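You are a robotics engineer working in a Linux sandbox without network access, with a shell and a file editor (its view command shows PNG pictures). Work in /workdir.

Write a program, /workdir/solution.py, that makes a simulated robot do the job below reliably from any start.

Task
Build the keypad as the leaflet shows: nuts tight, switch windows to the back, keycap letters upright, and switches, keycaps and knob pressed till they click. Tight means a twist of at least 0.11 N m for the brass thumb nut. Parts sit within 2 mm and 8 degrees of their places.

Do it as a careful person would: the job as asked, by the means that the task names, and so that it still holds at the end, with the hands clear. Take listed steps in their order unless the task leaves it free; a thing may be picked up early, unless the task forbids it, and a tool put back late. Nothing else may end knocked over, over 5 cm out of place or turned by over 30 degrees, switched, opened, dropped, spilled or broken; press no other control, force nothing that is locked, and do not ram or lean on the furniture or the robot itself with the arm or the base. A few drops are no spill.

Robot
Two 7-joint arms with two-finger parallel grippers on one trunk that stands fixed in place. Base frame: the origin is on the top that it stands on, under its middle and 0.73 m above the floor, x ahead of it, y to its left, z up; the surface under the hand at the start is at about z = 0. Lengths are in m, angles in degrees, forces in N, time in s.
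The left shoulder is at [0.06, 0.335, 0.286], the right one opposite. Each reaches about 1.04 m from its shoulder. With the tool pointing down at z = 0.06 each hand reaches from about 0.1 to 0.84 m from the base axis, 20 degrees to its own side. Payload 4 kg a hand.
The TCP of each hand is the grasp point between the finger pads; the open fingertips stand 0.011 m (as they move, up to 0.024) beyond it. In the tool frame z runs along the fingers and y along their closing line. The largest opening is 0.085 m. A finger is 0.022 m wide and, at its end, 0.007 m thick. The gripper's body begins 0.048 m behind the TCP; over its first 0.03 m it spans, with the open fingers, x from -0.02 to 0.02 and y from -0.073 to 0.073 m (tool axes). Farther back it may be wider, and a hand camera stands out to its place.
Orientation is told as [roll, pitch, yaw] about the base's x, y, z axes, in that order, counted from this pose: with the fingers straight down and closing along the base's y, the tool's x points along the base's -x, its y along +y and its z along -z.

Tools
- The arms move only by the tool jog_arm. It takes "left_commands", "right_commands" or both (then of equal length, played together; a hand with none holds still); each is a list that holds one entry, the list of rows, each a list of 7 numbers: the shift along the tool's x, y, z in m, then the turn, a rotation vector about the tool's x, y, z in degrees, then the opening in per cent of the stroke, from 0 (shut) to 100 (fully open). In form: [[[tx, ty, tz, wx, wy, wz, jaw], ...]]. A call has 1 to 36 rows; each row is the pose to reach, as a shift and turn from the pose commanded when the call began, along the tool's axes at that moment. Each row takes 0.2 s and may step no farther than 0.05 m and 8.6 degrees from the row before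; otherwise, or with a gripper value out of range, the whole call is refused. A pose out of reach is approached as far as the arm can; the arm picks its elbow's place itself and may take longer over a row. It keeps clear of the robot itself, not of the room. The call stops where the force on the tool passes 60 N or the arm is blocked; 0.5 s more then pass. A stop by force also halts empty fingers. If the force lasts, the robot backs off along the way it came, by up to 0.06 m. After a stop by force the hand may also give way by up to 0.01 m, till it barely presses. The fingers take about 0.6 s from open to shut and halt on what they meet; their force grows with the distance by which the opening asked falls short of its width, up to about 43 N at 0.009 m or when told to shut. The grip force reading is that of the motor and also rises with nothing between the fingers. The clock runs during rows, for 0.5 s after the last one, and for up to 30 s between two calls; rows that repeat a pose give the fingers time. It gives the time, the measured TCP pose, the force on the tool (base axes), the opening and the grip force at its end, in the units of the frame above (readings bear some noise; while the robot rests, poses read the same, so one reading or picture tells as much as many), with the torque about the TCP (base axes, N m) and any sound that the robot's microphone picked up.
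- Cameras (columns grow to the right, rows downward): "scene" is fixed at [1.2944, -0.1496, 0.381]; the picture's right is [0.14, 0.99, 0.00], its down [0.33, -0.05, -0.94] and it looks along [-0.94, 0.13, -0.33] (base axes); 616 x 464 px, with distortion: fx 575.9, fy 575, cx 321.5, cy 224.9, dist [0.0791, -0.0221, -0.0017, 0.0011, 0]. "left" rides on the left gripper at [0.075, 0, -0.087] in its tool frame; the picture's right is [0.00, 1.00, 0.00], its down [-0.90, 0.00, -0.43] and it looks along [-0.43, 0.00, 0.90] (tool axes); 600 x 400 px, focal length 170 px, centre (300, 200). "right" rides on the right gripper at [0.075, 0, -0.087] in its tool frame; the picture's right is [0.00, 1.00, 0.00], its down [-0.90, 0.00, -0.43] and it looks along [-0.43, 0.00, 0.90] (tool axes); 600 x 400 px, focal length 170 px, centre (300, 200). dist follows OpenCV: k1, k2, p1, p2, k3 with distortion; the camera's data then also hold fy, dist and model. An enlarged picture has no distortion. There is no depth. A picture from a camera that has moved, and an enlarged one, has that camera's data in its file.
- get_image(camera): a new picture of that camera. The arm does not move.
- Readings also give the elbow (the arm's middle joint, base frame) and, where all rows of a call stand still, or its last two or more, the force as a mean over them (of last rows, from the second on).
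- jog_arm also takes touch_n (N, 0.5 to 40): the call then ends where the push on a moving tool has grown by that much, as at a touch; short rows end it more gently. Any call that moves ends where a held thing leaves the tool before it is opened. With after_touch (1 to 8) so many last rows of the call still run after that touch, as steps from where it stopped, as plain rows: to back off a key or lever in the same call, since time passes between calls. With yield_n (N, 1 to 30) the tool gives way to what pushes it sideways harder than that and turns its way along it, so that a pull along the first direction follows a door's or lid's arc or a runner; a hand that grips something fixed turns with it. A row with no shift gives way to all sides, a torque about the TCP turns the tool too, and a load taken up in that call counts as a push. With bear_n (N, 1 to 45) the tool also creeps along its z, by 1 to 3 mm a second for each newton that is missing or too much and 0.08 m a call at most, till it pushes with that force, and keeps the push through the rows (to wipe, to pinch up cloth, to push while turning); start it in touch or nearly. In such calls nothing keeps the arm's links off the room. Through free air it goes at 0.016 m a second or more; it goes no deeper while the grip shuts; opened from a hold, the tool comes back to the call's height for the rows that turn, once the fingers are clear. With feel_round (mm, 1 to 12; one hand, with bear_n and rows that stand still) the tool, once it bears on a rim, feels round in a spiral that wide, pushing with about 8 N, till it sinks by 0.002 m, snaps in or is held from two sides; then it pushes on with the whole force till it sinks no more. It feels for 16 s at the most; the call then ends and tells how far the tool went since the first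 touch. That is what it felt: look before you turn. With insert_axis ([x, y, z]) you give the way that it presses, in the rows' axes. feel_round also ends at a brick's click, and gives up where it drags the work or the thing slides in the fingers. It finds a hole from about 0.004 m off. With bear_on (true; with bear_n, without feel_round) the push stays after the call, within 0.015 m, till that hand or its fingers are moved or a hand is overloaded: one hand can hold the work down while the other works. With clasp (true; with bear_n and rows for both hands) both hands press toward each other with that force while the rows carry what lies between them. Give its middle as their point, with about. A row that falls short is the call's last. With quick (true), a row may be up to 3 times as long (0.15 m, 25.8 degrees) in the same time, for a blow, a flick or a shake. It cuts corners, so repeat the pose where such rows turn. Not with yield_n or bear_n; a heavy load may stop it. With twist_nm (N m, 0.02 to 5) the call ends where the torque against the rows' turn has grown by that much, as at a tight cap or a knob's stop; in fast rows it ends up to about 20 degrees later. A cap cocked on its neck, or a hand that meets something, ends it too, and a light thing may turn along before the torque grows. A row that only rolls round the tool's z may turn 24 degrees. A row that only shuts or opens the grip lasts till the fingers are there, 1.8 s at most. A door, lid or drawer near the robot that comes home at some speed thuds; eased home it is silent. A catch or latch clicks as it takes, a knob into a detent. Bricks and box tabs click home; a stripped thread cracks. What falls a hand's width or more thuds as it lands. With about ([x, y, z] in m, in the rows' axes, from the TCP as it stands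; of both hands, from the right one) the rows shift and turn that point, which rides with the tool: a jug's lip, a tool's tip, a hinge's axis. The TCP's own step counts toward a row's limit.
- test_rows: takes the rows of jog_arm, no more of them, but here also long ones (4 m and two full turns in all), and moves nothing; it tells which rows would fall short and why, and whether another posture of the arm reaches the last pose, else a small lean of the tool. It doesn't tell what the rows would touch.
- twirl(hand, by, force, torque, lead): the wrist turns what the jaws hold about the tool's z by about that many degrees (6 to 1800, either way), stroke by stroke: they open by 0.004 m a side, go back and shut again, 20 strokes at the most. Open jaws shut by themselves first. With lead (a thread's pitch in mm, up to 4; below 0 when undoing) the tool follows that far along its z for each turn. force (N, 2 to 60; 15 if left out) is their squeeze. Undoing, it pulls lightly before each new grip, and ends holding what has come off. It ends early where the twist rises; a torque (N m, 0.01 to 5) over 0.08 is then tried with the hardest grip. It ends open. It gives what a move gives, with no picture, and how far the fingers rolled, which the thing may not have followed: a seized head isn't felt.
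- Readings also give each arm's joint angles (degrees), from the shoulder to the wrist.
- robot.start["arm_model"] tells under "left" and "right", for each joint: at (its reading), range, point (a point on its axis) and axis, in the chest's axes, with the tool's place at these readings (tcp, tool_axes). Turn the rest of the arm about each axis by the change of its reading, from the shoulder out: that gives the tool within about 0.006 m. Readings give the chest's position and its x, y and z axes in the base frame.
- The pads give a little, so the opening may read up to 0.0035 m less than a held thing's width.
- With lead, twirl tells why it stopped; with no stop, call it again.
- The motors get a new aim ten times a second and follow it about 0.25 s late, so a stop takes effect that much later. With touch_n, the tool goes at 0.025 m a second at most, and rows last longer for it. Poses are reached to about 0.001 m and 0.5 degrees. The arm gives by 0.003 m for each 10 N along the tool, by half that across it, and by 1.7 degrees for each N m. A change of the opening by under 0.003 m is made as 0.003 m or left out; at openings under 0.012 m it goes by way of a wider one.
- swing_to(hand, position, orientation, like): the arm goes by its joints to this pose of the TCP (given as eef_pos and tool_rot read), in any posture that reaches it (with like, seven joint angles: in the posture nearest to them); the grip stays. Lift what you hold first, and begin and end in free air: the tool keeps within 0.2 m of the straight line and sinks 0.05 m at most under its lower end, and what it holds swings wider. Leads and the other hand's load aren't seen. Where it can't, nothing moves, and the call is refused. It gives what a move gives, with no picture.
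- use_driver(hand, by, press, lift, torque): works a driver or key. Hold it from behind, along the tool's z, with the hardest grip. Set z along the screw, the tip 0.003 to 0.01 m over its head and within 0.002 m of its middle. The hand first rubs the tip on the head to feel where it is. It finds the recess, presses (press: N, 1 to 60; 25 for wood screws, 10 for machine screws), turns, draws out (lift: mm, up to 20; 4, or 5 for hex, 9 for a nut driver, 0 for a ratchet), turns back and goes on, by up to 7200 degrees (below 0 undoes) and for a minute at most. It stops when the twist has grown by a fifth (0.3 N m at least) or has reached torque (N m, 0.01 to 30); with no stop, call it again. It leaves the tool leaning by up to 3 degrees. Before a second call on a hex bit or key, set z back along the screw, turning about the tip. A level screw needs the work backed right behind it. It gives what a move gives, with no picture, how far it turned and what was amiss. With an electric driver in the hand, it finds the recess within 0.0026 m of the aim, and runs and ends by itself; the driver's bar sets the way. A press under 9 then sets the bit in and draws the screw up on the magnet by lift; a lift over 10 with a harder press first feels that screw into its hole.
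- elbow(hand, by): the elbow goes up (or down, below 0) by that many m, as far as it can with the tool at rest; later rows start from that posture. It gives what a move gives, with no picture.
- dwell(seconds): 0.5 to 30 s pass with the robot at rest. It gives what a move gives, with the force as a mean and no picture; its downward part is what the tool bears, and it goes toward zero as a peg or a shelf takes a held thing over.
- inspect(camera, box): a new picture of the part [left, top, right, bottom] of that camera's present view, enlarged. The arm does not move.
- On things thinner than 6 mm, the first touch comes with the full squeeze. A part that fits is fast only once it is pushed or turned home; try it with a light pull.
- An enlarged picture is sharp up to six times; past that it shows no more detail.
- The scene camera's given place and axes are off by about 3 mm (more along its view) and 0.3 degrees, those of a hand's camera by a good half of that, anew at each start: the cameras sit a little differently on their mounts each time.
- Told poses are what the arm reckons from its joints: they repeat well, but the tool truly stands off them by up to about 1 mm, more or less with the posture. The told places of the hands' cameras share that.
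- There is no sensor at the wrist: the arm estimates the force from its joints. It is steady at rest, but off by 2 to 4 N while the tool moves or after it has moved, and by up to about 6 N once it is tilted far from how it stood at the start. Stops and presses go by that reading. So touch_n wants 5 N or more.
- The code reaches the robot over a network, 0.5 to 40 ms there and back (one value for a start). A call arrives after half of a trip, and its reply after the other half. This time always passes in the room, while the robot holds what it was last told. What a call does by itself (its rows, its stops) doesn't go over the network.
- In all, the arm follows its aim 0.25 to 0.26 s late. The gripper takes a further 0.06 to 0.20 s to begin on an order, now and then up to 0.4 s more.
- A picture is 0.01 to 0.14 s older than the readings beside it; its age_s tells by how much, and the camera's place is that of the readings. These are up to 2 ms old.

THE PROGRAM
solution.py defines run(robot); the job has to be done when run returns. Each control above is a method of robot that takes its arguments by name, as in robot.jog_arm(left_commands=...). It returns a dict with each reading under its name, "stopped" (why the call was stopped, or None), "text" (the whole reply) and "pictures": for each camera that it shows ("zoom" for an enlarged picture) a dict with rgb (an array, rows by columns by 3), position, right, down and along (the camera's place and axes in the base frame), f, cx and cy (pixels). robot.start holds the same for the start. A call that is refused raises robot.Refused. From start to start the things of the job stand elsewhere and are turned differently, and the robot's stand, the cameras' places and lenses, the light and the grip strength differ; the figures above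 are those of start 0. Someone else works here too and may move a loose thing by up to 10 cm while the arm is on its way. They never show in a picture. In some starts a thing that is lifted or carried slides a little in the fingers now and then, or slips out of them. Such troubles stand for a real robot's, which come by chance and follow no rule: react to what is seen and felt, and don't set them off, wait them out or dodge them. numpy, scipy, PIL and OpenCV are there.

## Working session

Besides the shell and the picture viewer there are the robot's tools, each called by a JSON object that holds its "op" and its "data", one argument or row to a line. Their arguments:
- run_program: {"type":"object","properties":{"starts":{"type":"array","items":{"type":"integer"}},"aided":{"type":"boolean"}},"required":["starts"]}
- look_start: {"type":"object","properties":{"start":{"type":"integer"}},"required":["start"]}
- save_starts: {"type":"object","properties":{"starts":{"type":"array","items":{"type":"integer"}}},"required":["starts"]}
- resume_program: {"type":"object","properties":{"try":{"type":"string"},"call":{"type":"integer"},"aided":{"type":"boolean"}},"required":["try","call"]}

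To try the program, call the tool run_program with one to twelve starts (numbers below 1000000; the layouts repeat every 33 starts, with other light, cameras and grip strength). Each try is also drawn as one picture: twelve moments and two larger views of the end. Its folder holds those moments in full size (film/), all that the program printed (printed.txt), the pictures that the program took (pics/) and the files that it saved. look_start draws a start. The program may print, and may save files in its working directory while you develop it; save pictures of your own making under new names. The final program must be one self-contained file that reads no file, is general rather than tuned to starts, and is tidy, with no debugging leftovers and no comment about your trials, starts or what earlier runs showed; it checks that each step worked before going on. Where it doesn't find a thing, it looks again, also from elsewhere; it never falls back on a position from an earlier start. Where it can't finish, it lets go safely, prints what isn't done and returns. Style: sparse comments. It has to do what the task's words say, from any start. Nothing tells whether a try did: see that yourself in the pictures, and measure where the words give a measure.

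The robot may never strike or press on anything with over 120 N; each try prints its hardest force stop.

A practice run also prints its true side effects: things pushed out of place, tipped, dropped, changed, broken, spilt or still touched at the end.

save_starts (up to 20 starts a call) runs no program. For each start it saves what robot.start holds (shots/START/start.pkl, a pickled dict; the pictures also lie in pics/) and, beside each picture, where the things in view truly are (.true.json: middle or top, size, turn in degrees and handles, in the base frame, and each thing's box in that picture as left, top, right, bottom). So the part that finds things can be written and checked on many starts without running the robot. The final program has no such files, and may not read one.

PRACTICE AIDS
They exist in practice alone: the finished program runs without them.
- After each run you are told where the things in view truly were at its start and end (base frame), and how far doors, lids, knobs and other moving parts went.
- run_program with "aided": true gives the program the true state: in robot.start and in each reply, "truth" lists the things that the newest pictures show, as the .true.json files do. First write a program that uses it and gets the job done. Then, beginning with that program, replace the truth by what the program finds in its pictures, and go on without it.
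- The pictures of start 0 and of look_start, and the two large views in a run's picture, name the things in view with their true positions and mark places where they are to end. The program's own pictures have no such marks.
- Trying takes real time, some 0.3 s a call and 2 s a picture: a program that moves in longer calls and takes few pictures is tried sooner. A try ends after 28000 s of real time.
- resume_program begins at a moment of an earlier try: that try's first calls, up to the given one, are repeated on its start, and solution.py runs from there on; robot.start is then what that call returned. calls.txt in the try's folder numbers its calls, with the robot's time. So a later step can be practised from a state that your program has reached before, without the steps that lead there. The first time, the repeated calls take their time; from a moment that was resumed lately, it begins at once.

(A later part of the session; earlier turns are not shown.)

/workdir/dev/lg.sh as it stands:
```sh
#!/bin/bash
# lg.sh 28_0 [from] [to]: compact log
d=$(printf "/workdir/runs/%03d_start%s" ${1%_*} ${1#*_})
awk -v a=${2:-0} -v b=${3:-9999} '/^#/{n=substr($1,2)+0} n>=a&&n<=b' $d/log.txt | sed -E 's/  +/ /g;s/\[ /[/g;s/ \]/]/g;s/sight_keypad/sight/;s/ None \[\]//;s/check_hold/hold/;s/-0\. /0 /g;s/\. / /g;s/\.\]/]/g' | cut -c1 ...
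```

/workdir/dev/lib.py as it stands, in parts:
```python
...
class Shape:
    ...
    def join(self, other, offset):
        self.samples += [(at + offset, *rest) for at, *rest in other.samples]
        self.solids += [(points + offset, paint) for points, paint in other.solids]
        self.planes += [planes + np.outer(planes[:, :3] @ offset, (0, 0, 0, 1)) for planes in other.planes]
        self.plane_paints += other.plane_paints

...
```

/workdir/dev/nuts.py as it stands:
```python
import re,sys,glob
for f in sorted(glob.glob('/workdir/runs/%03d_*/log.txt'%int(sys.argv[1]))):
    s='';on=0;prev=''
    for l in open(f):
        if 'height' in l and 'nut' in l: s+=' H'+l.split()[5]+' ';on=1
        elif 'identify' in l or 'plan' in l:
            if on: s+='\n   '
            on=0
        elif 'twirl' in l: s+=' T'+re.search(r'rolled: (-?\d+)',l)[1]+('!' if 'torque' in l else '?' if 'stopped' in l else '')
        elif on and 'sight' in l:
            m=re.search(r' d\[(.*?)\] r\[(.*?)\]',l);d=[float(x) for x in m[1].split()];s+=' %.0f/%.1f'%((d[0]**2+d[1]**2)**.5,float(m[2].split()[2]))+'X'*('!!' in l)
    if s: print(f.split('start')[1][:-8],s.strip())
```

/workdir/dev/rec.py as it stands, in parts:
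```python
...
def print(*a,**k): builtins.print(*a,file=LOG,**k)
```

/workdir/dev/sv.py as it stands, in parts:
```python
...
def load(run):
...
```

```bash
cd /workdir/dev; W=130 bash lg.sh 31_95 100 420; python3 nuts.py 31
```

```text
#103 t80/92 sight [596.2 8.6 0] y-98 t0 ag0.93 d[0.1 0 0] r[0 0 -0.1] 
#103 t80/93 height board 0.07 ag0.98 d[0.1 -0.3 0.1] r[-0.1 0 0.2] 
#108 t82/98 locate plate [791.5 31.6 16] y167 t0 
#108 t82/98 plan plate l c5.5 lean0 pitch0 tip[75 0 2.3] 
#114 t90/104 review plate [791.7 31.7 16] y167 t0 ag1.00 
#121 t97/110 hold w52.1 ag0.88 d[0.1 0.2 1] r[0.1 -0.2 0.4] 
#130 t107/122 sight [595.4 8.4 0] y-97 t0 ag0.84 d[-0.8 -0.2 0] r[0 0 0.1] 
#135 t110/125 hold w52.1 ag0.93 d[0.6 -0.4 -0.6] r[0.1 0.2 0.1] 
#136 LOST in jog_arm w4.4 z45 True
#136 TROUBLE plate : the plate is not where it should be
#147 t122/151 locate plate [591.7 9.2 15.6] y-100 t0 
#147 t122/151 plan plate l c1.5 lean0 pitch0 tip[0 0 2.3] 
#154 t132/157 review plate [591.8 8.9 15.6] y-100 t0 ag0.98 
#161 t138/171 hold w52.1 ag0.90 d[0.1 -0.3 0] r[0.2 0.1 -0] 
#170 t144/178 sight [592 8.6 0] y-100 t0 ag0.67 d[-3.4 0.2 0] r[0 0 -2.2] 
#175 t146/181 hold w52.1 ag0.94 d[-0.2 0.3 -1.3] r[0 0.1 0.1] 
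#176 jog err [0.3 0.7 -9.5] F [1 -1.28 -0.91] stopped in row 12 (left hand): the force []
#178 jog err [-0.1 0.4 -9.5] F [-0.3 -2.28 -1.9] stopped in row 36 (left hand): the force []
#180 jog err [0.3 0.2 -9.9] F [0.12 -0.53 0.3] stopped in row 36 (left hand): the force []
#182 jog err [-0.2 -0.5 -9.2] F [1.76 -0.4 -0] stopped in row 36 (left hand): the force []
#189 LOST in jog_arm w0.0 z84 True
#189 TROUBLE plate : the plate is not where it should be
#198 t190/250 locate plate [575.9 13 21.1] y-116 t22 
#198 t190/250 plan plate r c2.2 lean22 pitch0 tip[-15 0 2.3] 
#204 t196/256 review plate [576.1 13 20.5] y-116 t22 ag1.00 
#206 jog err [-0.3 -0.6 0.2] F [2.48 1.8 -1.99] stopped in row 2 (right hand): the held []
#207 LOST in jog_arm w0.0 z88 False
#207 TROUBLE plate : the plate is not where it should be
#216 t211/274 locate plate [587.1 8.8 21.2] y-121 t22 
#216 t211/274 plan plate l c2.6 lean22 pitch0 tip[30 0 2.3] 
#222 t218/279 review plate [587.3 8.8 20.4] y-121 t23 ag0.99 
#229 t225/287 hold w52.1 ag0.89 d[-0.2 -0.5 0.5] r[0.4 -0.3 0.5] 
#238 t232/298 sight [592 8.6 0] y-100 t0 ag0.33 d[-1.5 0.1 -0] r[0 0 0.2] !! the keypad is not where it was 
#238 TROUBLE plate : the keypad is not where it was
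#239 LOST in swing_to w0.0 z71 True
#239 t236/301 put_aside !! the plate is not where it should be 
#239 TROUBLE plate : the plate is not where it should be
#244 t244/308 locate board [602.6 5.9 13.9] y-105 t0 
#252 t250/317 locate plate [522.3 192.2 0] y-112 t0 
#252 t250/317 plan plate l c2.2 lean0 pitch0 tip[15 0 2.3] 
#258 t256/323 review plate [522.5 192 -0] y-112 t0 ag1.00 
#261 LOST in jog_arm w0.0 z38 True
#261 TROUBLE plate : the plate is not where it should be
#270 t270/340 locate plate [539.2 185.1 0] y-113 t0 
#274 t278/349 identify green switch [587.3 181.8 9.6] y-174 t104 
#274 t278/349 plan plate l c2.0 lean0 pitch0 tip[15 0 2.3] 
#280 t284/354 review plate [539 185 -0] y-112 t0 ag1.00 
#283 LOST in jog_arm w0.0 z40 True
#283 TROUBLE plate : the plate is not where it should be
#291 t299/373 locate plate [553 180.2 0.1] y-112 t0 
#291 t299/373 plan plate l c2.9 lean0 pitch0 tip[15 0 2.3] 
#297 t310/382 review plate [552.9 180.1 -0] y-112 t0 ag1.00 
#299 jog err [0.1 2.7 -6.1] F [-0.09 -1.01 -3.91] stopped in row 1 (left hand): the force []
#300 LOST in jog_arm w0.0 z66 False
#300 TROUBLE plate : the plate is not where it should be
#308 t320/395 locate plate [568.4 173.6 0] y-112 t0 
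#311 t325/402 identify green switch [614.1 180.7 7.1] y-175 t91 
#314 t332/408 identify left nut [602.8 168.2 0] y-9 t0 
#314 t332/408 plan plate l c2.5 lean0 pitch0 tip[15 0 2.3] 
#320 t339/413 review plate [569.2 173.5 -0] y-112 t0 ag1.00 
#327 t346/421 hold w52.1 ag0.96 d[0.3 0 0.6] r[-0.1 0.2 -0] 
#336 t352/430 sight [603 5.4 -0] y-105 t0 ag0.86 d[0.4 -0.5 -0] r[0 0 -0.1] 
#341 t354/434 hold w52.1 ag0.95 d[0.1 0.4 -0.4] r[-0.1 0 0.1] 
#342 jog err [0.1 -0.4 -16.5] F [1.31 2.54 -0.31] stopped in row 10 (left hand): the force []
#344 jog err [0.1 -0.4 -2.8] F [-1.65 3.12 -4.81]
#350 t370/459 sight [602.7 5.6 -0] y-105 t0 ag0.92 d[-0.2 0.2 -0] r[0 0 0.2] 
#350 t370/459 height plate -0.01 ag1.00 d[0.3 -0.4 -0] r[0 0 0] 
#350 t370/459 plan left nut l c1.2 lean0 pitch0 tip[-2.5 0 1.5] 
#354 t373/462 review left nut [604.6 167.6 0] y-19 t0 ag0.84 
#354 t373/463 plan left nut l c1.0 lean0 pitch0 tip[-2.5 0 1.5] 
#358 t376/465 review left nut [604.6 167.8 0] y-16 t0 ag0.89 
#363 t382/471 hold w16.0 ag0.96 d[0 0.2 0.2] r[0 -1.6 0] 
#367 t385/474 sight [603.2 5.5 -0] y-105 t0 ag0.98 d[0.5 -0.1 0] r[0 0 0] 
#370 t386/476 hold w16.0 ag0.91 d[0 -0.2 -0.1] r[0 -0.1 0] 
#371 jog err [-0.4 -0.1 -3.1] F [-1.52 3.43 -5.63]
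#377 t393/494 sight [603.4 5.3 0] y-105 t0 ag1.00 d[0.2 -0.2 0] r[0 0 0.1] 
#377 t393/494 height left nut 5.15 ag0.87 d[-0.1 0 0.8] r[0 0 -0.1] 
#377 t393/494 turning r c-9.5 lean0 pitch0 tip[0 0 6] half75 / l c3.7 lean45 pitch45 tip[72 -47 10.7] 
#385 t412/508 sight [603 5.3 0] y-105 t0 ag0.97 d[-0.4 0 0] r[0 0 -0] 
#385 t412/508 height left nut 4.28 ag0.93 d[-0.2 0 2.1] r[-0.1 0 0.1] 
#391 t428/551 sight [602.8 5.8 0] y-105 t0 ag0.92 d[-0.2 0.5 -0] r[0 0 0] 
#396 t442/593 sight [603 6.1 0] y-105 t0 ag0.93 d[0.2 0.3 -0] r[0 0 -0.1] 
#401 t456/634 sight [602.9 6.6 0] y-105 t0 ag0.92 d[0 0.5 -0] r[0 0 0.1] 
#406 t469/675 sight [603 6.8 0] y-105 t0 ag0.92 d[0.1 0.3 -0] r[0 0 0.1] 
#411 t483/721 sight [602.9 7.5 -0] y-105 t0 ag0.93 d[-0.1 0.6 -0] r[0 0 -0] 
#416 t496/768 sight [602.6 7.7 -0] y-105 t0 ag0.93 d[-0.3 0.2 -0] r[0 0 0.1] 
33 H4.40  0/-0.0 H4.65  0/0.2 0/0.0 0/-0.1 0/0.3 0/0.1 0/-0.1 0/-0.1 T117! 4/-3.3 0/0.0 H0.30 
    H5.43  0/0.0 H5.06  1/-0.0 0/0.0 0/0.0 1/-0.0 0/-0.1 1/0.0 1/-0.4 T150 1/0.3 T12! 0/-0.1 0/0.1 H-0.10
34 H4.65  0/0.1 H4.25  1/0.1 1/0.2 1/0.1 2/-0.3 1/-0.0 1/-0.4 2/-0.6 T150 0/0.2 T19! 6/-4.1 1/0.9 H0.22 
    H4.43  0/-0.0 H4.99  1/-0.1 0/-0.2 0/0.0 1/-0.4 1/-0.2 1/0.0 1/-0.1 T110! 4/-3.7 0/-0.1 H-0.47
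49 H4.78  1/0.6 H4.48  0/-0.1 2/0.2 1/-0.1 1/-0.4 1/-0.2 1/-0.2 1/-0.2 T115! 6/-4.1 0/0.1 H0.23 
    H4.39  1/0.1 H3.95  0/-0.4 0/-0.2 0/-0.5 1/-0.3 0/-0.4 0/-0.6 1/-0.3 0/-0.3 1/-0.3 0/-0.3 T90 0/-0.3 T90 0/-0.1 T90 0/0.0 T90 0/0.0 T90 0/-0.1 T63! 2/-2.1 1/0.0 H0.06
61 H4.40  0/-0.1 H4.82  0/0.2 0/0.1 1/0.0 0/0.2 1/-0.2 0/-0.3 0/0.0 T146 0/0.2 T53! 6/-3.5 1/0.0 H1.86 
    H3.99  0/-0.0 H5.40  1/-0.3 0/-0.3 1/-0.1 1/-0.4 1/-0.5 1/-0.3 0/-0.3 1/-0.6 1/-0.5 0/-0.3 0/-0.2 T90 1/-0.1 T90 0/0.1 T90 0/-0.2 T42! 4/-3.0 2/0.0 H0.44
65 H4.90  1/0.1 H4.76  1/0.1 1/0.1 1/-0.0 1/0.2 1/-0.2 1/-0.2 1/-0.3 T132! 2/-1.6 0/0.0 H0.63 
    H4.97  0/-0.0 H4.76  2/-0.2 1/-0.1 1/-0.2 2/-0.5 1/-0.3 1/-0.0 2/-0.5 T150 3/-2.8 T22! 1/0.0 1/-0.0 H-0.28
71 H5.06  0/-0.1 H4.60  1/-0.3 0/-0.2 1/0.1 1/0.2 0/-0.3 0/-0.1 0/-0.2 T110! 1/-0.6 0/0.1 H0.25 
    H4.64  0/-0.0 H5.18  1/-0.4 0/-0.1 0/0.0 0/0.0 0/-0.1 0/-0.0 0/-0.2 T114! 0/-0.1 0/0.0 H0.34
72 H4.34  1/-0.0 H5.36  1/0.1 1/-0.5 0/0.0 1/0.0 1/0.0 0/-0.2 0/-0.1 T111! 0/-0.7 0/0.0 H-0.05 
    H5.17  0/0.0 H5.09  2/0.1 0/-0.3 2/-0.1 0/-0.8 2/-0.1 0/-0.7 2/-0.1 T149 2/-0.7 T22! 1/-0.2 1/-0.2 H-0.15
90 H-0.42  0/-0.0 H4.96  1/-0.5 1/-0.4 1/-0.4 1/-0.3 1/-0.5 1/0.2 1/-0.4 0/0.1 1/0.1 1/-0.7 1/-0.5 T90 0/-0.2 T90 0/0.3 T72! 1/-1.6 0/-0.1 H-0.32 
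    H4.96  0/-0.0 H5.07  1/-0.3 1/-0.3 0/-0.1 1/-0.1 0/-0.2 1/-0.5 1/-0.1 T150 1/0.0 T2! 1/-0.2 0/-0.0 H0.12
95 H5.15  0/-0.0 H4.28  1/0.0 0/-0.1 0/0.1 0/0.1 1/-0.0 0/0.1 1/0.1 T150 1/0.2 T25! 9/-5.7 2/-0.0 H0.21 
    H4.06  0/-0.0 H5.17  1/-0.2 1/-0.4 1/-0.2 1/-0.4 1/-0.1 1/-0.4 2/-0.2 T114! 1/0.4 0/0.0 H0.14
```

```bash
cd /workdir/dev; cat src/15_parts.py
```

```text
# ---------------------------------------------------------------- the kit (mm)

KEYS = {"green": (-17.05, -9.525), "yellow": (2, -9.525), "blue": (21.05, -9.525), "red": (2, 9.525),
        "purple": (53, -9.525)}
LETTERS = {"green": (13.3, [(-27, -31, -5, 33, 4, 33, 26, -31), (-16, -10, 20, -11)]),
           "yellow": (12.3, [(19, 23, 10, 30, -12, 31, -24, 20, -19, 7, 17, -4, 22, -18, 12, -30, -13, -30, -25, -21)]),
           "blue": (14, [(-26, 31, -26, -31, 7, -31, 23, -14, 24, 13, 6, 30, -28, 30)]),
           "red": (13.3, [(-41, 30, -22, -33, 0, 31, 23, -33, 42, 31)]),
           "purple": (8, [(-59, 14, -52, 14, -51, -10, -59, -17, -69, -12), (-38, 14, -38, -12, -27, -17, -15, -11, -15, 14),
                          (-2, -15, 1, 15, 13, -15, 27, 15, 28, -15), (41, -15, 41, 13, 60, 14, 64, 0, 44, -5)])}
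STUDS = [(-78, 8), (78, 8)]
ENCODER = (-46, 0)
BASE_TOP = 14
PITCH = 0.8 * MM
SQUARE = (0, 90, 180, 270)


def base_shape():
    shape = Shape(3.1)
    shape.box("dark", 179.4, 55.6, 0, BASE_TOP)
    shape.above(BASE_TOP - 1)
    shape.step = 1.3 * MM
    for stud in STUDS:
        shape.loft("metal", *[circle(d, z, *stud, 12) for d, z in ((5, BASE_TOP), (5, 29.3), (2.6, 31))])
    return shape.done()


def board_shape():
    shape = Shape(3.1)
    shape.box("green", 176, 52, 0, 1.6)
    for hole in STUDS + list(KEYS.values()):
        shape.opening("metal", circle(5.1, 1.6, *hole, 12))
    shape.box("metal", 11.8, 11.8, 1.6, 7.6, *ENCODER)
    shape.loft("metal", *[circle(d, z, *ENCODER, 12) for d, z in ((6, 7.6), (6, 19), (4, 20))])
    return shape.done()


def plate_shape():
    shape = Shape(3.1)
    shape.box("shade", 176, 52, 0, 5, top="light")
    for hole in [ENCODER, *KEYS.values()]:
        shape.opening("light", oblong(14.1, 14.1, 5, *hole))
    for hole in STUDS:
        shape.opening("light", circle(5, 5, *hole, 12))
    return shape.done()


def block_shape():
    shape = Shape(3.1)
    shape.box("dark", 236, 95, 0, 14)
    shape.above(13)
    return shape.done()


def nut_shape():
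    shape = Shape(1.3)
    shape.loft("metal", circle(15.85, 0), circle(15.85, 12), top="brass")
    shape.opening("metal", circle(5.4, 12))
    shape.opening("metal", circle(7.4, 0), -Z)
    return shape.done()


def switch_shape(colour):
    shape = Shape(1.3)
    shape.loft(colour, circle(1, 0, sides=6), circle(3.8, 1.6, sides=6), circle(3.8, 3, sides=6))
    shape.loft(colour, oblong(11.5, 11.5, 3), oblong(13.9, 13.9, 4.6), oblong(13.9, 13.9, 7.8))
    shape.box(colour, 15.6, 15.6, 7.8, 8.6)
    shape.loft(colour, oblong(14.3, 14.3, 8.6), oblong(12.7, 12.7, 14))
    for pin in ((-3.81, 2.54), (2.54, 5.08)):
        shape.box("light", 1, 1, 0, 3, *pin)
    shape.box("light", 8.1, 3.75, 11.5, 14.3, 0, 5)
    shape.box("dark", 4.04, 1.26, 14, 18.1)
    shape.box("dark", 1.26, 4.04, 14, 18.1)
    return shape.done()


def cap_shape(colour):
    shape, wider = Shape(1.3), 4.76 * (colour == "purple")
    shape.loft(colour, *[oblong(d + wider, d, z, corner=0.45) for d, z in ((17.45, 0), (17.45, 4.2), (14.2, 9.9), (13, 10.5))])
    shape.mark("dark" if colour == "yellow" else "light", 10.5, *LETTERS[colour])
    shape.mark("dark", 0, 20, [(-11, -11, 11, -11, 11, 11, -11, 11, -11, -11, 11, 11)])
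    return shape.done()


def knob_shape():
    shape = Shape(1.3)
    shape.loft("metal", *[circle(d, z, sides=24) for d, z in ((20.9, 0), (20.5, 15.2), (19.7, 16))])
    shape.mark("dark", 0, 62, [(0, 0, 0, 0)])
    return shape.done()


def pads_shape(opening):
    """The finger pads in the tool frame, with only those edges that stand free in the hand's picture."""
    shape, tip, inner = Shape(0.5), fingertip(opening) / MM + 0.15, opening / 2 / MM + 0.1
    side = [(10.85, tip - 37.3)] + [(6.55 + 4.3 * np.cos(a), tip - 4.3 + 4.3 * np.sin(a))
                                    for a in np.linspace(0, np.pi / 2, 5)]
    profile = side + [(-x, z) for x, z in side[::-1]]
    for faces in ((inner + 6.7, inner), (-inner, -inner - 6.7)):
        shape.loft("dark", *[np.array([(x, y, z) for x, z in profile]) * MM for y in faces])
    shape.samples = [s for s in shape.samples if s[0][2] / MM > tip - (35 if s[0][0] < 0 else 10)]
    return shape.done()


def pinches(width, yaws, centre, face, pitches, depths, offsets=(0,), extra=0.0):
    """Grips on two opposite faces of the given half sizes: tool pose, width and cost of each."""
    points = np.array([(u, 0, v) for u in np.linspace(-1, 1, 9) * face[0] for v in np.linspace(-1, 1, 7) * face[1]]) * MM
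    tip, grips = fingertip(width * MM), []
    for pitch, depth, offset in itertools.product(pitches, depths, offsets):
        tool = turn(Y, pitch) @ DOWN @ shift(offset * MM, 0, depth * MM - tip)
        x, _, z = apply(inv(tool), points).T
        held = np.mean((np.abs(x) < 0.0105) & (z < tip))
        cost = extra + 3 * (1 - held) + abs(offset) / 8 + abs(wrap(pitch, 90)) / 30
        if held > 0.2:
            grips += [(pose(np.array(centre) * MM) @ turn(Z, yaw) @ tool, width * MM, cost) for yaw in yaws]
    return grips


class Part:
    """seat is its place on the base, at is where it was last seen, known is whether that was from close by.

    tilts are the ways it can lie, from upright to the worst; twins are the turns that leave it the same;
    proud is how far it stands over its seat before it is pressed or screwed down.
    """

    def __init__(self, name, paint, shape, seat, grips, proud=0, tilts=(0,), twins=(np.eye(4),)):
        self.name, self.kind, self.paint, self.shape = name, name.split()[-1], paint, shape
        self.seat, self.proud, self.small = pose(np.array(seat) * MM), proud * MM, bool(shape.half[0] < 0.02)
        self.grips, self.widths, self.costs = (np.array(column) for column in zip(*grips))
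        self.tilts, self.twins, self.sides = tilts, np.array(twins), (0,) if len(twins) > 1 else SQUARE
        self.rests = [self.lying(tilt, side) for tilt in tilts for side in (self.sides if tilt % 180 else (0,))]
        self.ways_down = np.array([self.lying(tilt, side) for tilt in {*tilts, *(15, 30) * self.small}
                                   for side in (SQUARE if tilt % 180 else (0,))])
        self.bulk = np.array([bulk(*np.c_[points.min(0), points.max(0)] / MM) for points, _ in shape.solids])
        self.straight = self.grips[:, 2, 2] < -0.999
        self.detail = shape if name in ("board", "plate") else shape.creased()
        self.at, self.missed_at, self.known, self.mounted, self.done = None, None, False, False, False
        self.hue, self.not_at, self.tries = "yellow" if paint == "brass" else paint, [], 0

    def lying(self, tilt, side=0):
        """Its pose when it lies with that tilt over the origin."""
        return self.grounded(turn(X, tilt) @ turn(Z, side))

    def grounded(self, T):
        return pose((*-apply(T, self.shape.middle)[:2], -self.foot(T))) @ T

    def foot(self, T):
        return apply(T, self.shape.corners)[:, 2].min()

    @property
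    def middle(self):
        return apply(self.at, self.shape.middle)

    def missing(self, T):
        """Notes that it is not at the pose where it should be."""
        self.at, self.missed_at = None, np.minimum(apply(T, self.shape.middle), (9, 9, 0.03))
        self.known = self.mounted = self.done = False
        return Trouble(f"the {self.name} is not where it should be")


def kit():
    """The base, then the parts in the leaflet's order."""
    slants, any_pitch = range(-60, 61, 10), range(-180, 180, 10)
    offsets, round_twins = (0, -2.5, 2.5, -6, 6, -9, 9), [turn(Z, a) for a in range(0, 360, 15)]
    plate_top = BASE_TOP + 1.6 + 5

    def by_sides(width, height, half, depths):
        return [grip for x in range(-75, 76, 15)
                for grip in pinches(width, (0, 180), (x, 0, height), (8, half), slants, depths, (0, -7, 7), abs(x) / 25)]

    def cap_grips(wider):
        return [grip for yaws, more in (((0, 180), 0), ((90, 270), wider))
                for grip in pinches(17.45 + more, yaws, (0, 0, 2.6), (7, 1.6), any_pitch, (0.5, 1.6, 3.5, 6), offsets)]

    # At yaw 0 the hand hides the board's long end from its camera.
    board_grips = [grip for yaw in SQUARE for grip in
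                   pinches(11.8, (yaw,), (*ENCODER, 5), (5.5, 2.5), slants, (0, 1, 2.4), offsets, 4 * (yaw == 0))]
    nut_grips = pinches(16.2, (0,), (0, 0, 7), (2, 5), any_pitch, (1.5, 3, 5.5), offsets)
    switch_grips = (pinches(15.6, SQUARE, (0, 0, 11), (6, 1.5), (0,), (2.2,), offsets)
                    + pinches(15.6, SQUARE, (0, 0, 8.4), (7, 0.3), any_pitch, (2, 4, 6), offsets))
    return [
        Part("base", "dark", base_shape(), (0, 0, 0), by_sides(56, 8, 5, (2, 5.5))),
        Part("board", "green", board_shape(), (0, 0, BASE_TOP), board_grips),
        Part("plate", "light", plate_shape(), (0, 0, BASE_TOP + 1.6), by_sides(52, 3, 2, (0.7, 2, 4))),
        *[Part(f"{side} nut", "brass", nut_shape(), (*stud, plate_top), nut_grips, 4.4, (0, 90, 180), round_twins)
          for side, stud in zip(HANDS, STUDS)],
        *[Part(f"{colour} switch", colour, switch_shape(colour), (*key, plate_top - 7.8), switch_grips, 1.2, (0, 30, 104, 142))
          for colour, key in KEYS.items()],
        *[Part(f"{colour} keycap", colour, cap_shape(colour), (*key, plate_top + 6.1),
               cap_grips(4.76 * (colour == "purple")), 1.7, (0, 105, 180)) for colour, key in KEYS.items()],
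        Part("knob", "metal", knob_shape(), (*ENCODER, plate_top + 2.1),
             pinches(20.8, (0,), (0, 0, 9), (2, 6), any_pitch, (2, 4, 7), offsets), 1.7, (0, 90, 180), round_twins)]
```

```bash
cd /workdir/dev; python3 rp.py 31_95 134 137 | cut -c1-330; python3 rp.py 31_95 258 262 | cut -c1-330; python3 rp.py 31_95 280 284 | cut -c1-330;  python3 rp.py 31_95 297 301 | cut -c1-330; python3 rp.py 31_95 320 324 | cut -c1-330
```

```text
134 152_zoom.png l | 135 153_zoom.png l | 136 jog_a l 112.3 [-0.6, 0.2, 27.5, 0.0, 0.0] touch_n=15 -> [586.7 -68.2  44.7] F [2.5, 0.7, 1.3] T -0.03 w4.4 stopped in row 10 (left hand): the held thing left the tool; the commanded pose is now the
137 jog_a l 113.2 [0.0, 0.0, 0.0, 0.0, 8.4] -> [584.5 -68.1  44.7] F [-0.6, 1.9, 3.5] T -0.02 w8.0
258 290_zoom.png l | 259 jog_a l 259.1 [-0.0, 0.2, 50.0, 0.0, 60.0] touch_n=12 -> [516.1 178.1  22.7] F [-0.5, 1.2, 0.4] T -0.14 w60.1
260 jog_a l 260.6 [0.0, 0.0, 0.0, 0.0, 0.0] -> [519.  177.8  28.6] F [-0.7, 1.2, 9.8] T -0.05 w0.0
261 jog_a l 261.3 [0.0, -0.0, -45.0, 0.0, 0.0] -> [517.2 178.7  38. ] F [-0.3, 0.5, -0.6] T -0.08 w0.0 stopped in row 3 (left hand): the held thing left the tool; the commanded pose is now the 
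262 swing l 263.4 [  18.   28.    3.   87.   -2.   65. -105.] -> [523.2 191.9 212.5] F [-0.8, -0.3, 0.7] T -0.16 w0.0
280 314_zoom.png l | 281 jog_a l 287.1 [-0.2, -0.1, 50.0, -0.1, 60.0] touch_n=12 -> [533.  171.2  23.3] F [-1.0, 0.1, -0.1] T 0.04 w60.5
282 jog_a l 289.0 [0.0, 0.0, 0.0, 0.0, 0.0] -> [535.  170.4  28.8] F [-1.4, 0.7, 10.2] T -0.11 w0.0
283 jog_a l 289.9 [0.0, -0.0, -45.0, 0.0, 0.0] -> [533.1 171.2  40.1] F [-0.4, 0.1, 0.0] T 0.0 w0.0 stopped in row 3 (left hand): the held thing left the tool; the commanded pose is now the 
284 swing l 295.6 [16. 30. -1. 84.  0. 66. 13.] -> [538.9 185.1 213.6] F [-0.1, 0.1, -0.4] T 0.01 w0.0
297 332_zoom.png l | 298 jog_a l 312.6 [-0.2, -0.1, 50.1, -0.0, 60.0] touch_n=12 -> [547.3 166.7  22.3] F [0.0, 1.4, 0.9] T 0.2 w60.5
299 jog_a l 313.5 [0.0, 0.0, 0.0, 0.0, 0.0] -> [549.8 165.3  29.1] F [-1.0, 0.3, 3.9] T 0.03 w12.8 stops so far: 1, the hardest at 60 N stopped in row 1 (left hand): the force on the tool passed its limit at 60 N (the readings
300 jog_a l 315.0 [-0.1, -2.5, -38.9, 0.2, 0.0] -> [546.2 167.1  65.8] F [-1.2, 0.7, -0.5] T -0.02 w0.0 stops so far: 1, the hardest at 60 N
301 swing l 317.0 [ 17.  31.   1.  78.  -0.  70. -76.] -> [551.9 181.1 230.5] F [-1.5, -0.6, 1.0] T -0.06 w0.0 stops so far: 1, the hardest at 60 N
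320 357_zoom.png l | 321 jog_a l 342.0 [-0.2, -0.8, 50.0, -0.0, 60.0] touch_n=12 -> [562.9 159.6  22.4] F [-1.2, 0.4, -0.3] T -0.05 w60.1 stops so far: 1, the hardest at 60 N
322 jog_a l 343.3 [0.0, 0.0, 0.0, 0.0, 0.0] -> [563.6 160.   23.3] F [-1.6, 0.3, -0.4] T -0.07 w52.1 stops so far: 1, the hardest at 60 N
323 jog_a l 345.0 [0.0, 0.0, -45.0, 0.0, 0.0] -> [563.9 159.7  68.3] F [-1.2, -0.4, 0.1] T -0.02 w52.1 stops so far: 1, the hardest at 60 N
324 jog_a l 345.8 [0.0, 0.0, 0.0, 0.0, 0.0] -> [563.6 159.6  67.8] F [-1.2, -0.4, 0.4] T -0.02 w52.1 stops so far: 1, the hardest at 60 N
```

```bash
cd /workdir/runs; for d in 030_start* 031_start*; do if [ -f $d/log.txt ]; then echo "$d: $(grep -A1 'LOST' $d/log.txt | grep -v '^--' | awk '/LOST/{l=$1" "$4" "$5" "$6} /TROUBLE/{printf "%s %s(%s); ", $3,($4==":"?"":$4), l}')"; fi; done; cat ../dev/rp.py | head -40
```

```text
030_start36: 
030_start37: 
030_start38: 
030_start39: 
030_start41: 
030_start42: board (#88 jog_arm w0.0 z73); 
030_start43: right nut(#235 jog_arm w0.0 z71); 
030_start46: plate (#182 swing_to w0.0 z84); blue keycap(#581 swing_to w0.0 z83); purple keycap(#665 swing_to w0.0 z77); 
030_start50: board (#70 swing_to w0.0 z79); plate (#119 jog_arm w0.0 z60); yellow keycap(#677 swing_to w0.0 z80); 
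030_start56: 
030_start57: 
030_start62: red switch(#556 swing_to w0.0 z81); green keycap(#745 swing_to w0.0 z91); yellow keycap(#839 jog_arm w0.0 z69); 
031_start33: 
031_start34: 
031_start49: yellow switch(#497 swing_to w0.0 z85); green keycap(#747 jog_arm w0.0 z77); 
031_start61: 
031_start65: 
031_start71: 
031_start72: 
031_start89: 
031_start90: plate (#150 jog_arm w0.0 z58); 
031_start95: plate (#136 jog_arm w4.4 z45); plate (#189 jog_arm w0.0 z84); plate (#207 jog_arm w0.0 z88); plate (#261 jog_arm w0.0 z38); plate (#283 jog_arm w0.0 z40); plate (#300 jog_arm w0.0 z66); right nut(#499 swing_to w0.0 z91); green keycap(#1013 swing_to w0.0 z76); 
import pickle,glob,cv2,numpy as np,os,sys
np.set_printoptions(precision=2,suppress=True,linewidth=200)
def folder(n):
    n=str(n)
    if '_' in n: a,b=n.split('_');return '/workdir/runs/%03d_start%s'%(int(a),b)
    return glob.glob('/workdir/runs/%03d_*'%int(n))[0]
class End(BaseException): pass
class Replay:
    class Refused(Exception): pass
    def __init__(s,n,strict=True):
        s.d=folder(n);s.start,s.log,*pre=pickle.load(open(s.d+'/rec.pkl','rb'));s.n=0;s.strict=strict
        files=sorted((f for f in glob.glob(s.d+'/pics/*.png') if not os.path.basename(f).startswith('000_')),key=lambda f:int(os.path.basename(f).split('_')[0]))
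        if pre and pre[0]: files=[f for i,f in Replay(pre[0][0]).files.items() if i<pre[0][1]]+files
        idx=[i for i,(n,k,r) in enumerate(s.log) if not isinstance(r,str) and r['pictures']]
        s.files=dict(zip(idx,files))
        if len(idx)!=len(files): print('pictures',len(idx),'files',len(files))
    def reply(s,i):
        r=s.log[i][2]
        return {**r,'pictures':{c:{**p,'rgb':cv2.imread(s.files[i])[...,::-1].copy()} for c,p in r['pictures'].items()}}
    def __getattr__(s,name):
        def g(**k):
            if s.n>=len(s.log): raise End('end of log')
            n,k0,r=s.log[s.n]
            if n!=name: raise End(f'diverged at {s.n+1}: {name} vs {n}')
            s.n+=1
            if isinstance(r,str): raise s.Refused(r)
            return s.reply(s.n-1)
        return g
def calls(n,a=1,b=9999):
    R=Replay(n)
    for i,(name,k,r) in enumerate(R.log,1):
        if not a<=i<=b: continue
        if name=="inspect": print(i,os.path.basename(R.files.get(i-1,"pic")),k["camera"][0],end=" | ");continue
        h=k.get('hand') or ('left' if 'left_commands' in k else 'right')
        if isinstance(r,str): print('\n',i,name,'REFUSED',r,{a:np.round(b,3) if a!='hand' else b for a,b in k.items()});continue
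        extra=[l[:200] for l in r['text'].split('\n') if not l.startswith(('left_','right_','chest','clock','left joints allow','right joints allow'))]
        arg=np.round(r[h+'_joint angles']) if name=='swing_to' else np.round(np.array(k[h+'_commands'][0][-1])*[1e3,1e3,1e3,1,1,1,.85],1)[[0,1,2,5,6]].tolist() if name=='jog_arm' else ''
        print(i,name[:5],h[0],r['clock'],arg,*[f'{a}={b}' for a,b in k.items() if np.ndim(b)==0 and a!='hand'],'->',np.array(r[h+'_eef_pos'])*1e3,'F',r[h+'_contact_force'],'T',r[h+'_ft_torque'][2],'w%.1f'%(r[h+'_gripper_width']*1e3),*[e[:90] for e in extra])
if __name__=='__main__': calls(sys.argv[1],*map(int,sys.argv[2:]))
```

```bash
cd /workdir/dev; cat > /tmp/g.py <<'E'
import sys,glob,pickle,numpy as np
for d in sorted(glob.glob('/workdir/runs/03[01]_*')):
    try: start,log,*_=pickle.load(open(d+'/rec.pkl','rb'))
    except Exception as e: continue
    prev=start;out=[]
    for i,(n,k,r) in enumerate(log,1):
        if isinstance(r,str) or n=='inspect': continue
        if n=='jog_arm':
            h='left' if 'left_commands' in k else 'right'
            row=k[h+'_commands'][0][-1]
            if row[6]==0 and .054<prev[h+'_gripper_width']<.066:
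                out.append('#%d z%.1f dz%.1f w%.1f f%.0f'%(i,prev[h+'_eef_pos'][2]*1e3,(r[h+'_eef_pos'][2]-prev[h+'_eef_pos'][2])*1e3,r[h+'_gripper_width']*1e3,r[h+'_grasp_force']))
        prev=r
    print(d[-11:],' | '.join(out))
E
python3 - < /tmp/g.py; ls ../runs/031_start95/o2[5-9]*.jpg; python3 rp.py 31_95 116 118 | cut -c1-250; python3 rp.py 31_95 183 190 | cut -c1-250;python3 rp.py 31_90 146 151 | cut -c1-250
```

```text
030_start36 #60 z22.5 dz0.4 w56.0 f40 | #61 z22.9 dz44.3 w56.0 f40 | #69 z67.9 dz-45.0 w56.0 f40 | #118 z39.0 dz0.0 w51.9 f39
030_start37 #59 z22.5 dz0.0 w56.0 f42 | #60 z22.5 dz45.8 w56.0 f42 | #68 z68.7 dz-45.7 w56.0 f43 | #120 z38.7 dz0.4 w52.0 f42
030_start41 #59 z22.2 dz0.0 w56.0 f32 | #60 z22.2 dz45.1 w56.0 f32 | #68 z66.8 dz-44.7 w56.0 f32 | #120 z37.8 dz0.8 w51.9 f32 | #144 z22.5 dz0.8 w51.9 f32
030_start42 #60 z22.1 dz0.4 w56.0 f44 | #61 z22.5 dz45.3 w56.0 f45 | #69 z67.8 dz-45.2 w56.0 f44 | #139 z38.5 dz0.7 w52.0 f45
030_start43 #60 z22.2 dz0.1 w55.9 f38 | #61 z22.3 dz45.9 w55.9 f38 | #70 z66.9 dz-44.7 w55.9 f38 | #123 z38.8 dz0.2 w52.1 f38 | #168 z306.1 dz0.0 w0.0 f30
030_start46 #176 z39.1 dz-0.1 w52.0 f42 | #195 z36.4 dz0.1 w52.0 f42
030_start50 #118 z39.4 dz5.5 w0.0 f20 | #132 z38.9 dz0.4 w52.2 f30
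030_start62 #96 z38.4 dz0.9 w51.8 f30
031_start33 #125 z39.2 dz0.1 w51.9 f35
031_start34 #119 z39.6 dz-1.0 w52.0 f38 | #176 z306.3 dz0.0 w0.0 f30
031_start49 #150 z39.8 dz0.1 w52.0 f32 | #178 z22.3 dz1.5 w52.0 f32
031_start61 #118 z38.5 dz0.3 w52.0 f33
031_start65 #72 z22.6 dz0.2 w56.1 f30 | #73 z22.8 dz44.5 w56.1 f31 | #74 z67.3 dz0.0 w56.1 f31 | #79 z67.4 dz0.0 w56.1 f31 | #83 z67.4 dz-44.6 w56.1 f31 | #172 z38.6 dz0.4 w51.9 f31
031_start71 #302 z38.5 dz0.2 w51.9 f32
031_start72 #72 z22.0 dz0.4 w56.0 f30 | #73 z22.4 dz45.5 w56.0 f30 | #74 z67.9 dz-0.3 w56.0 f30 | #79 z66.6 dz-0.2 w56.0 f30 | #83 z66.4 dz-44.0 w56.0 f30 | #142 z38.9 dz0.3 w51.9 f30
031_start89 
031_start90 #73 z24.6 dz0.1 w56.1 f38 | #74 z24.7 dz45.8 w56.1 f38 | #75 z70.5 dz-0.5 w56.1 f37 | #81 z68.9 dz0.5 w56.1 f38 | #85 z69.4 dz-44.5 w56.1 f38 | #149 z39.5 dz5.2 w0.0 f28 | #166 z39.0 dz0.4 w52.1 f37 | #203 z22.8 dz0.3 w52.1 f38
031_start95 #116 z39.0 dz0.0 w52.1 f39 | #156 z38.2 dz0.0 w52.1 f38 | #206 z43.5 dz-0.2 w0.0 f31 | #224 z37.6 dz0.4 w52.1 f39 | #260 z22.7 dz5.9 w0.0 f29 | #282 z23.3 dz5.5 w0.0 f29 | #299 z22.3 dz6.8 w12.8 f0 | #322 z22.4 dz0.9 w52.1 f39
../runs/031_start95/o252.jpg
../runs/031_start95/o258.jpg
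../runs/031_start95/o270.jpg
../runs/031_start95/o274.jpg
../runs/031_start95/o280.jpg
../runs/031_start95/o291.jpg
../runs/031_start95/o297.jpg
116 jog_a l 94.5 [0.0, 0.0, 0.0, 0.0, 0.0] -> [718.1  49.1  39. ] F [-0.4, 0.7, 0.7] T 0.04 w52.1
117 jog_a l 96.2 [-0.0, -0.0, -45.0, 0.0, 0.0] -> [718.4  49.   84.9] F [-1.0, 0.1, 0.2] T -0.08 w52.1
118 jog_a l 96.9 [0.0, 0.0, 0.0, 0.0, 0.0] -> [718.5  49.   84.4] F [-0.8, 0.2, -0.1] T -0.08 w52.1
183 jog_a l 176.9 [-0.1, 0.1, -38.3, 0.0, 0.0] -> [592.2   8.7  83.7] F [-0.2, -0.4, -1.1] T -0.16 w52.1
184 jog_a l 177.6 [0.0, 0.0, -0.0, 0.0, 0.0] -> [592.1   8.8  83.4] F [-0.3, -0.2, -1.2] T -0.18 w52.1
185 jog_a l 178.7 [-0.0, 55.0, 0.2, 0.0, 0.0] -> [646.5   0.6  83.7] F [-1.1, 0.5, -0.1] T -0.1 w52.1
186 jog_a l 179.5 [0.0, 0.0, 0.0, 0.0, 0.0] -> [646.3   0.5  83.6] F [-1.2, 0.6, 0.0] T -0.09 w52.1
187 213_zoom.png l | 188 214_zoom.png l | 189 jog_a l 180.9 [0.1, -100.0, -0.3, 0.0, 0.0] -> [572.3  12.7  83.6] F [-0.6, 1.1, 0.9] T -0.12 w0.0 stopped in row 4 (left hand): the held thing left the tool; the commanded pose is now the 
190 swing l 184.0 [ -0.  28.  -0.  45.   0. 102. -90.] -> [584.6 328.2 441.1] F [0.0, -0.3, -0.2] T -0.11 w0.0
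146 167_zoom.png r | 147 168_zoom.png r | 148 jog_a r 167.6 [-0.4, 0.2, 50.0, -0.0, 60.0] touch_n=12 -> [284.2 192.6  39.5] F [1.6, 0.4, 1.7] T 0.29 w60.1
149 jog_a r 169.5 [0.0, 0.0, 0.0, 0.0, 0.0] -> [283.9 194.1  44.7] F [-0.3, 0.9, 9.5] T 0.15 w0.0
150 jog_a r 170.4 [0.0, 0.0, -45.0, 0.0, 0.0] -> [283.6 191.9  58.2] F [0.3, 0.4, -0.8] T -0.13 w0.0 stopped in row 3 (right hand): the held thing left the tool; the commanded pose is now the
151 swing r 172.4 [  67.   38.    0.   66.   -0.   76. -126.] -> [283.5 190.6 230.4] F [0.8, 2.1, -0.9] T 0.1 w0.0
```

```bash
cd /workdir/runs; cat 03[01]_start*/log.txt | grep ' plan ' | sed -E 's/.* plan ([a-z]+ )?(base|board|plate|nut|switch|keycap|knob) [lr] c[-0-9.]+ lean([0-9]+) pitch(-?[0-9]+) tip\[([-0-9.]+) ([-0-9.]+) ([-0-9.]+)\].*/\2 pitch\4 z\7/' | sort | uniq -c | awk '$1>1'; for d in 03[01]_start*; do [ -f $d/log.txt ] && awk -v d=$d '/ plan /{p=$0} / hold /{h=$0} /LOST/{print d, substr(p,index(p,"plan"),70), "||", substr(h,index(h,"hold"),60), "||", $0}' $d/log.txt; done | grep -v plate | cut -c1-200
```

```text
      5 keycap pitch0 z1.
     15 knob pitch0 z2.
030_start42 plan board r c1.8 lean10 pitch10 tip[-45.8  -0.    4. ]   ||  || #88 LOST in jog_arm w0.0 z73 False
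030_start43 plan right nut r c0.8 lean0 pitch0 tip[0.  0.  1.5]   ||  || #235 LOST in jog_arm w0.0 z71 False
030_start46 plan blue keycap l c3.5 lean0 pitch0 tip[ 2.5 -0.   2.1]   ||  || #581 LOST in swing_to w0.0 z83 True
030_start46 plan purple keycap l c2.5 lean0 pitch0 tip[0.  0.  2.1]   ||  || #665 LOST in swing_to w0.0 z77 True
030_start50 plan board r c2.5 lean10 pitch10 tip[-46.    0.2   4. ]   ||  || #70 LOST in swing_to w0.0 z79 True
030_start50 plan yellow keycap l c4.2 lean0 pitch0 tip[ 2.5 -0.   2.1]   ||  || #677 LOST in swing_to w0.0 z80 True
030_start62 plan red switch l c1.3 lean0 pitch0 tip[0.  2.5 8.8]   ||  || #556 LOST in swing_to w0.0 z81 True
030_start62 plan red switch l c7.9 lean24 pitch80 tip[-0.  -2.4 10.5]   ||  || #568 LOST in swing_to w0.0 z52 True
030_start62 plan green keycap r c3.6 lean0 pitch0 tip[0.  0.  2.1]   ||  || #745 LOST in swing_to w0.0 z91 True
030_start62 plan yellow keycap r c4.4 lean0 pitch0 tip[2.5 0.  2.1]   ||  || #839 LOST in jog_arm w0.0 z69 True
031_start49 plan yellow switch r c1.5 lean0 pitch0 tip[2.5 0.  8.8]   ||  || #497 LOST in swing_to w0.0 z85 True
031_start49 plan yellow switch r c7.0 lean64 pitch40 tip[-0.  -0.6  5.3]   ||  || #593 LOST in swing_to w0.0 z125 True
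031_start49 plan green keycap l c2.8 lean0 pitch0 tip[0.  0.  2.1]   ||  || #747 LOST in jog_arm w0.0 z77 True
031_start65 plan yellow keycap l c11.5 lean60 pitch60 tip[2.8 1.8 9.1]   ||  || #597 LOST in jog_arm w0.0 z101 True
031_start95 plan right nut r c0.6 lean0 pitch0 tip[0.  0.  1.5]   ||  || #499 LOST in swing_to w0.0 z91 True
031_start95 plan green keycap r c4.2 lean0 pitch0 tip[0.  0.  2.1]   ||  || #1013 LOST in swing_to w0.0 z76 True
```

```bash
cd /workdir/dev; W=125 bash lg.sh 31_65 590 760 | grep -v 'jog err' | head -70
```

```text
#592 t861/1524 hold w18.5 ag0.40 d[1.3 0 4.6] r[0.1 -23.7 0] !! the yellow keycap sits badly in the fingers 
#592 TROUBLE yellow keycap : the yellow keycap sits badly in the fingers
#597 LOST in jog_arm w0.0 z101 True
#597 t873/1537 put_aside !! the yellow keycap is not where it should be 
#597 TROUBLE yellow keycap : the yellow keycap is not where it should be
#608 t894/1553 identify yellow keycap [452 -212.5 0] y20 t0 
#608 t894/1555 plan yellow keycap l c8.1 lean0 pitch0 tip[-8.2 -3.8 4.2] 
#612 t899/1558 review yellow keycap [452.1 -212.4 0] y20 t0 ag0.97 
#617 t905/1563 hold w16.1 ag0.81 d[5.9 0 1.8] r[0.4 58.5 -0.6] 
#621 t915/1573 hold w16.1 ag0.87 d[-0.1 0 0] r[0 -0.1 -0] 
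#624 t922/1579 put_aside 
#627 t926/1582 identify yellow keycap [307 -22.5 0] y-130 t0 
#627 t926/1583 plan yellow keycap l c4.0 lean0 pitch0 tip[2.5 0 2.1] 
#631 t934/1588 review yellow keycap [307.1 -22.8 0] y-130 t0 ag0.99 
#632 TROUBLE yellow keycap : the fingers met something at the yellow keycap
#636 t941/1594 identify yellow keycap [307.3 -22.8 0] y-129 t0 
#636 t941/1594 plan yellow keycap l c6.1 lean0 pitch0 tip[2.5 0 2.1] 
#640 t952/1601 review yellow keycap [306.9 -22.3 0] y-130 t0 ag1.00 
#645 t958/1606 hold w17.2 ag1.00 d[0 0.4 0.3] r[0.1 0.3 -0] 
#648 t960/1609 hold w17.2 ag0.95 d[-0.3 -0.4 0.1] r[-0.1 -0.2 0] 
#651 t966/1615 put_aside 
#654 t968/1617 identify yellow keycap [320.8 -32.7 0] y-123 t0 
#654 t968/1618 plan yellow keycap r c4.5 lean0 pitch0 tip[2.5 0 2.1] 
#659 t978/1624 review yellow keycap [320.9 -33 0] y-123 t0 ag0.89 
#660 TROUBLE yellow keycap : the fingers met something at the yellow keycap
#664 t986/1629 identify yellow keycap [321 -32.8 0] y-123 t0 
#664 t986/1630 plan yellow keycap l c4.8 lean0 pitch0 tip[2.5 0 2.1] 
#669 t993/1635 review yellow keycap [320.7 -32.9 0] y-123 t0 ag0.93 
#670 TROUBLE yellow keycap : the fingers met something at the yellow keycap
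#674 t1003/1642 identify yellow keycap [321.1 -32.7 0] y-123 t0 
#674 t1003/1643 plan yellow keycap r c7.4 lean0 pitch0 tip[2.5 0 2.1] 
#679 t1010/1647 review yellow keycap [320.9 -32.6 0] y-123 t0 ag0.99 
#680 TROUBLE yellow keycap : the fingers met something at the yellow keycap
#685 t1022/1655 identify yellow keycap [320.7 -32.9 0] y-123 t0 
#685 t1022/1656 plan yellow keycap l c7.9 lean0 pitch0 tip[2.5 0 2.1] 
#689 t1027/1659 review yellow keycap [320.8 -32.6 0] y-123 t0 ag1.00 
#690 TROUBLE yellow keycap : the fingers met something at the yellow keycap
#695 t1038/1668 identify yellow keycap [320.8 -32.9 0] y-123 t0 
#695 t1038/1668 plan yellow keycap r c10.1 lean0 pitch0 tip[9 0 2.1] 
#699 t1045/1673 review yellow keycap [320.8 -32.7 0] y-123 t0 ag1.00 
#700 TROUBLE yellow keycap : the fingers met something at the yellow keycap
#704 t1051/1678 identify yellow keycap [320.6 -32.8 0] y-123 t0 
#704 t1051/1678 plan yellow keycap l c10.3 lean0 pitch0 tip[9 0 2.1] 
#709 t1059/1683 review yellow keycap [320.6 -32.8 0] y-123 t0 ag0.99 
#710 TROUBLE yellow keycap : the fingers met something at the yellow keycap
#714 t1067/1688 identify yellow keycap [320.8 -32.7 0] y-123 t0 
#714 t1067/1689 plan yellow keycap r c12.3 lean0 pitch0 tip[2.5 0 2.1] 
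#719 t1074/1694 review yellow keycap [320.5 -32.5 0] y-123 t0 ag0.98 
#720 TROUBLE yellow keycap : the fingers met something at the yellow keycap
#724 t1083/1700 identify yellow keycap [320.6 -32.7 0] y-123 t0 
#724 t1083/1701 plan yellow keycap l c12.7 lean0 pitch0 tip[2.5 0 2.1] 
#729 t1090/1705 review yellow keycap [320.8 -32.7 0] y-123 t0 ag1.00 
#730 TROUBLE yellow keycap : the fingers met something at the yellow keycap
#734 t1100/1711 identify yellow keycap [320.8 -33.6 3.1] y-131 t47 
#734 t1100/1711 plan yellow keycap r c4.5 lean47 pitch0 tip[0 9 2.1] 
#739 t1109/1717 review yellow keycap None ag0.41 !! the yellow keycap is not where it should be 
#739 TROUBLE yellow keycap : the yellow keycap is not where it should be
#746 t1120/1724 identify yellow keycap [320.8 -32.5 -0] y-123 t0 
#749 t1124/1726 identify knob [338.8 -45.2 0] y1 t0 
#749 t1124/1726 plan yellow keycap r c1.3 lean0 pitch0 tip[0 0 1] 
#754 t1134/1732 review yellow keycap [320.7 -32.5 0] y-123 t0 ag0.96 
#759 t1140/1738 hold w17.6 ag0.95 d[0.1 0.2 0.4] r[0.1 0.3 -0.1] 
```

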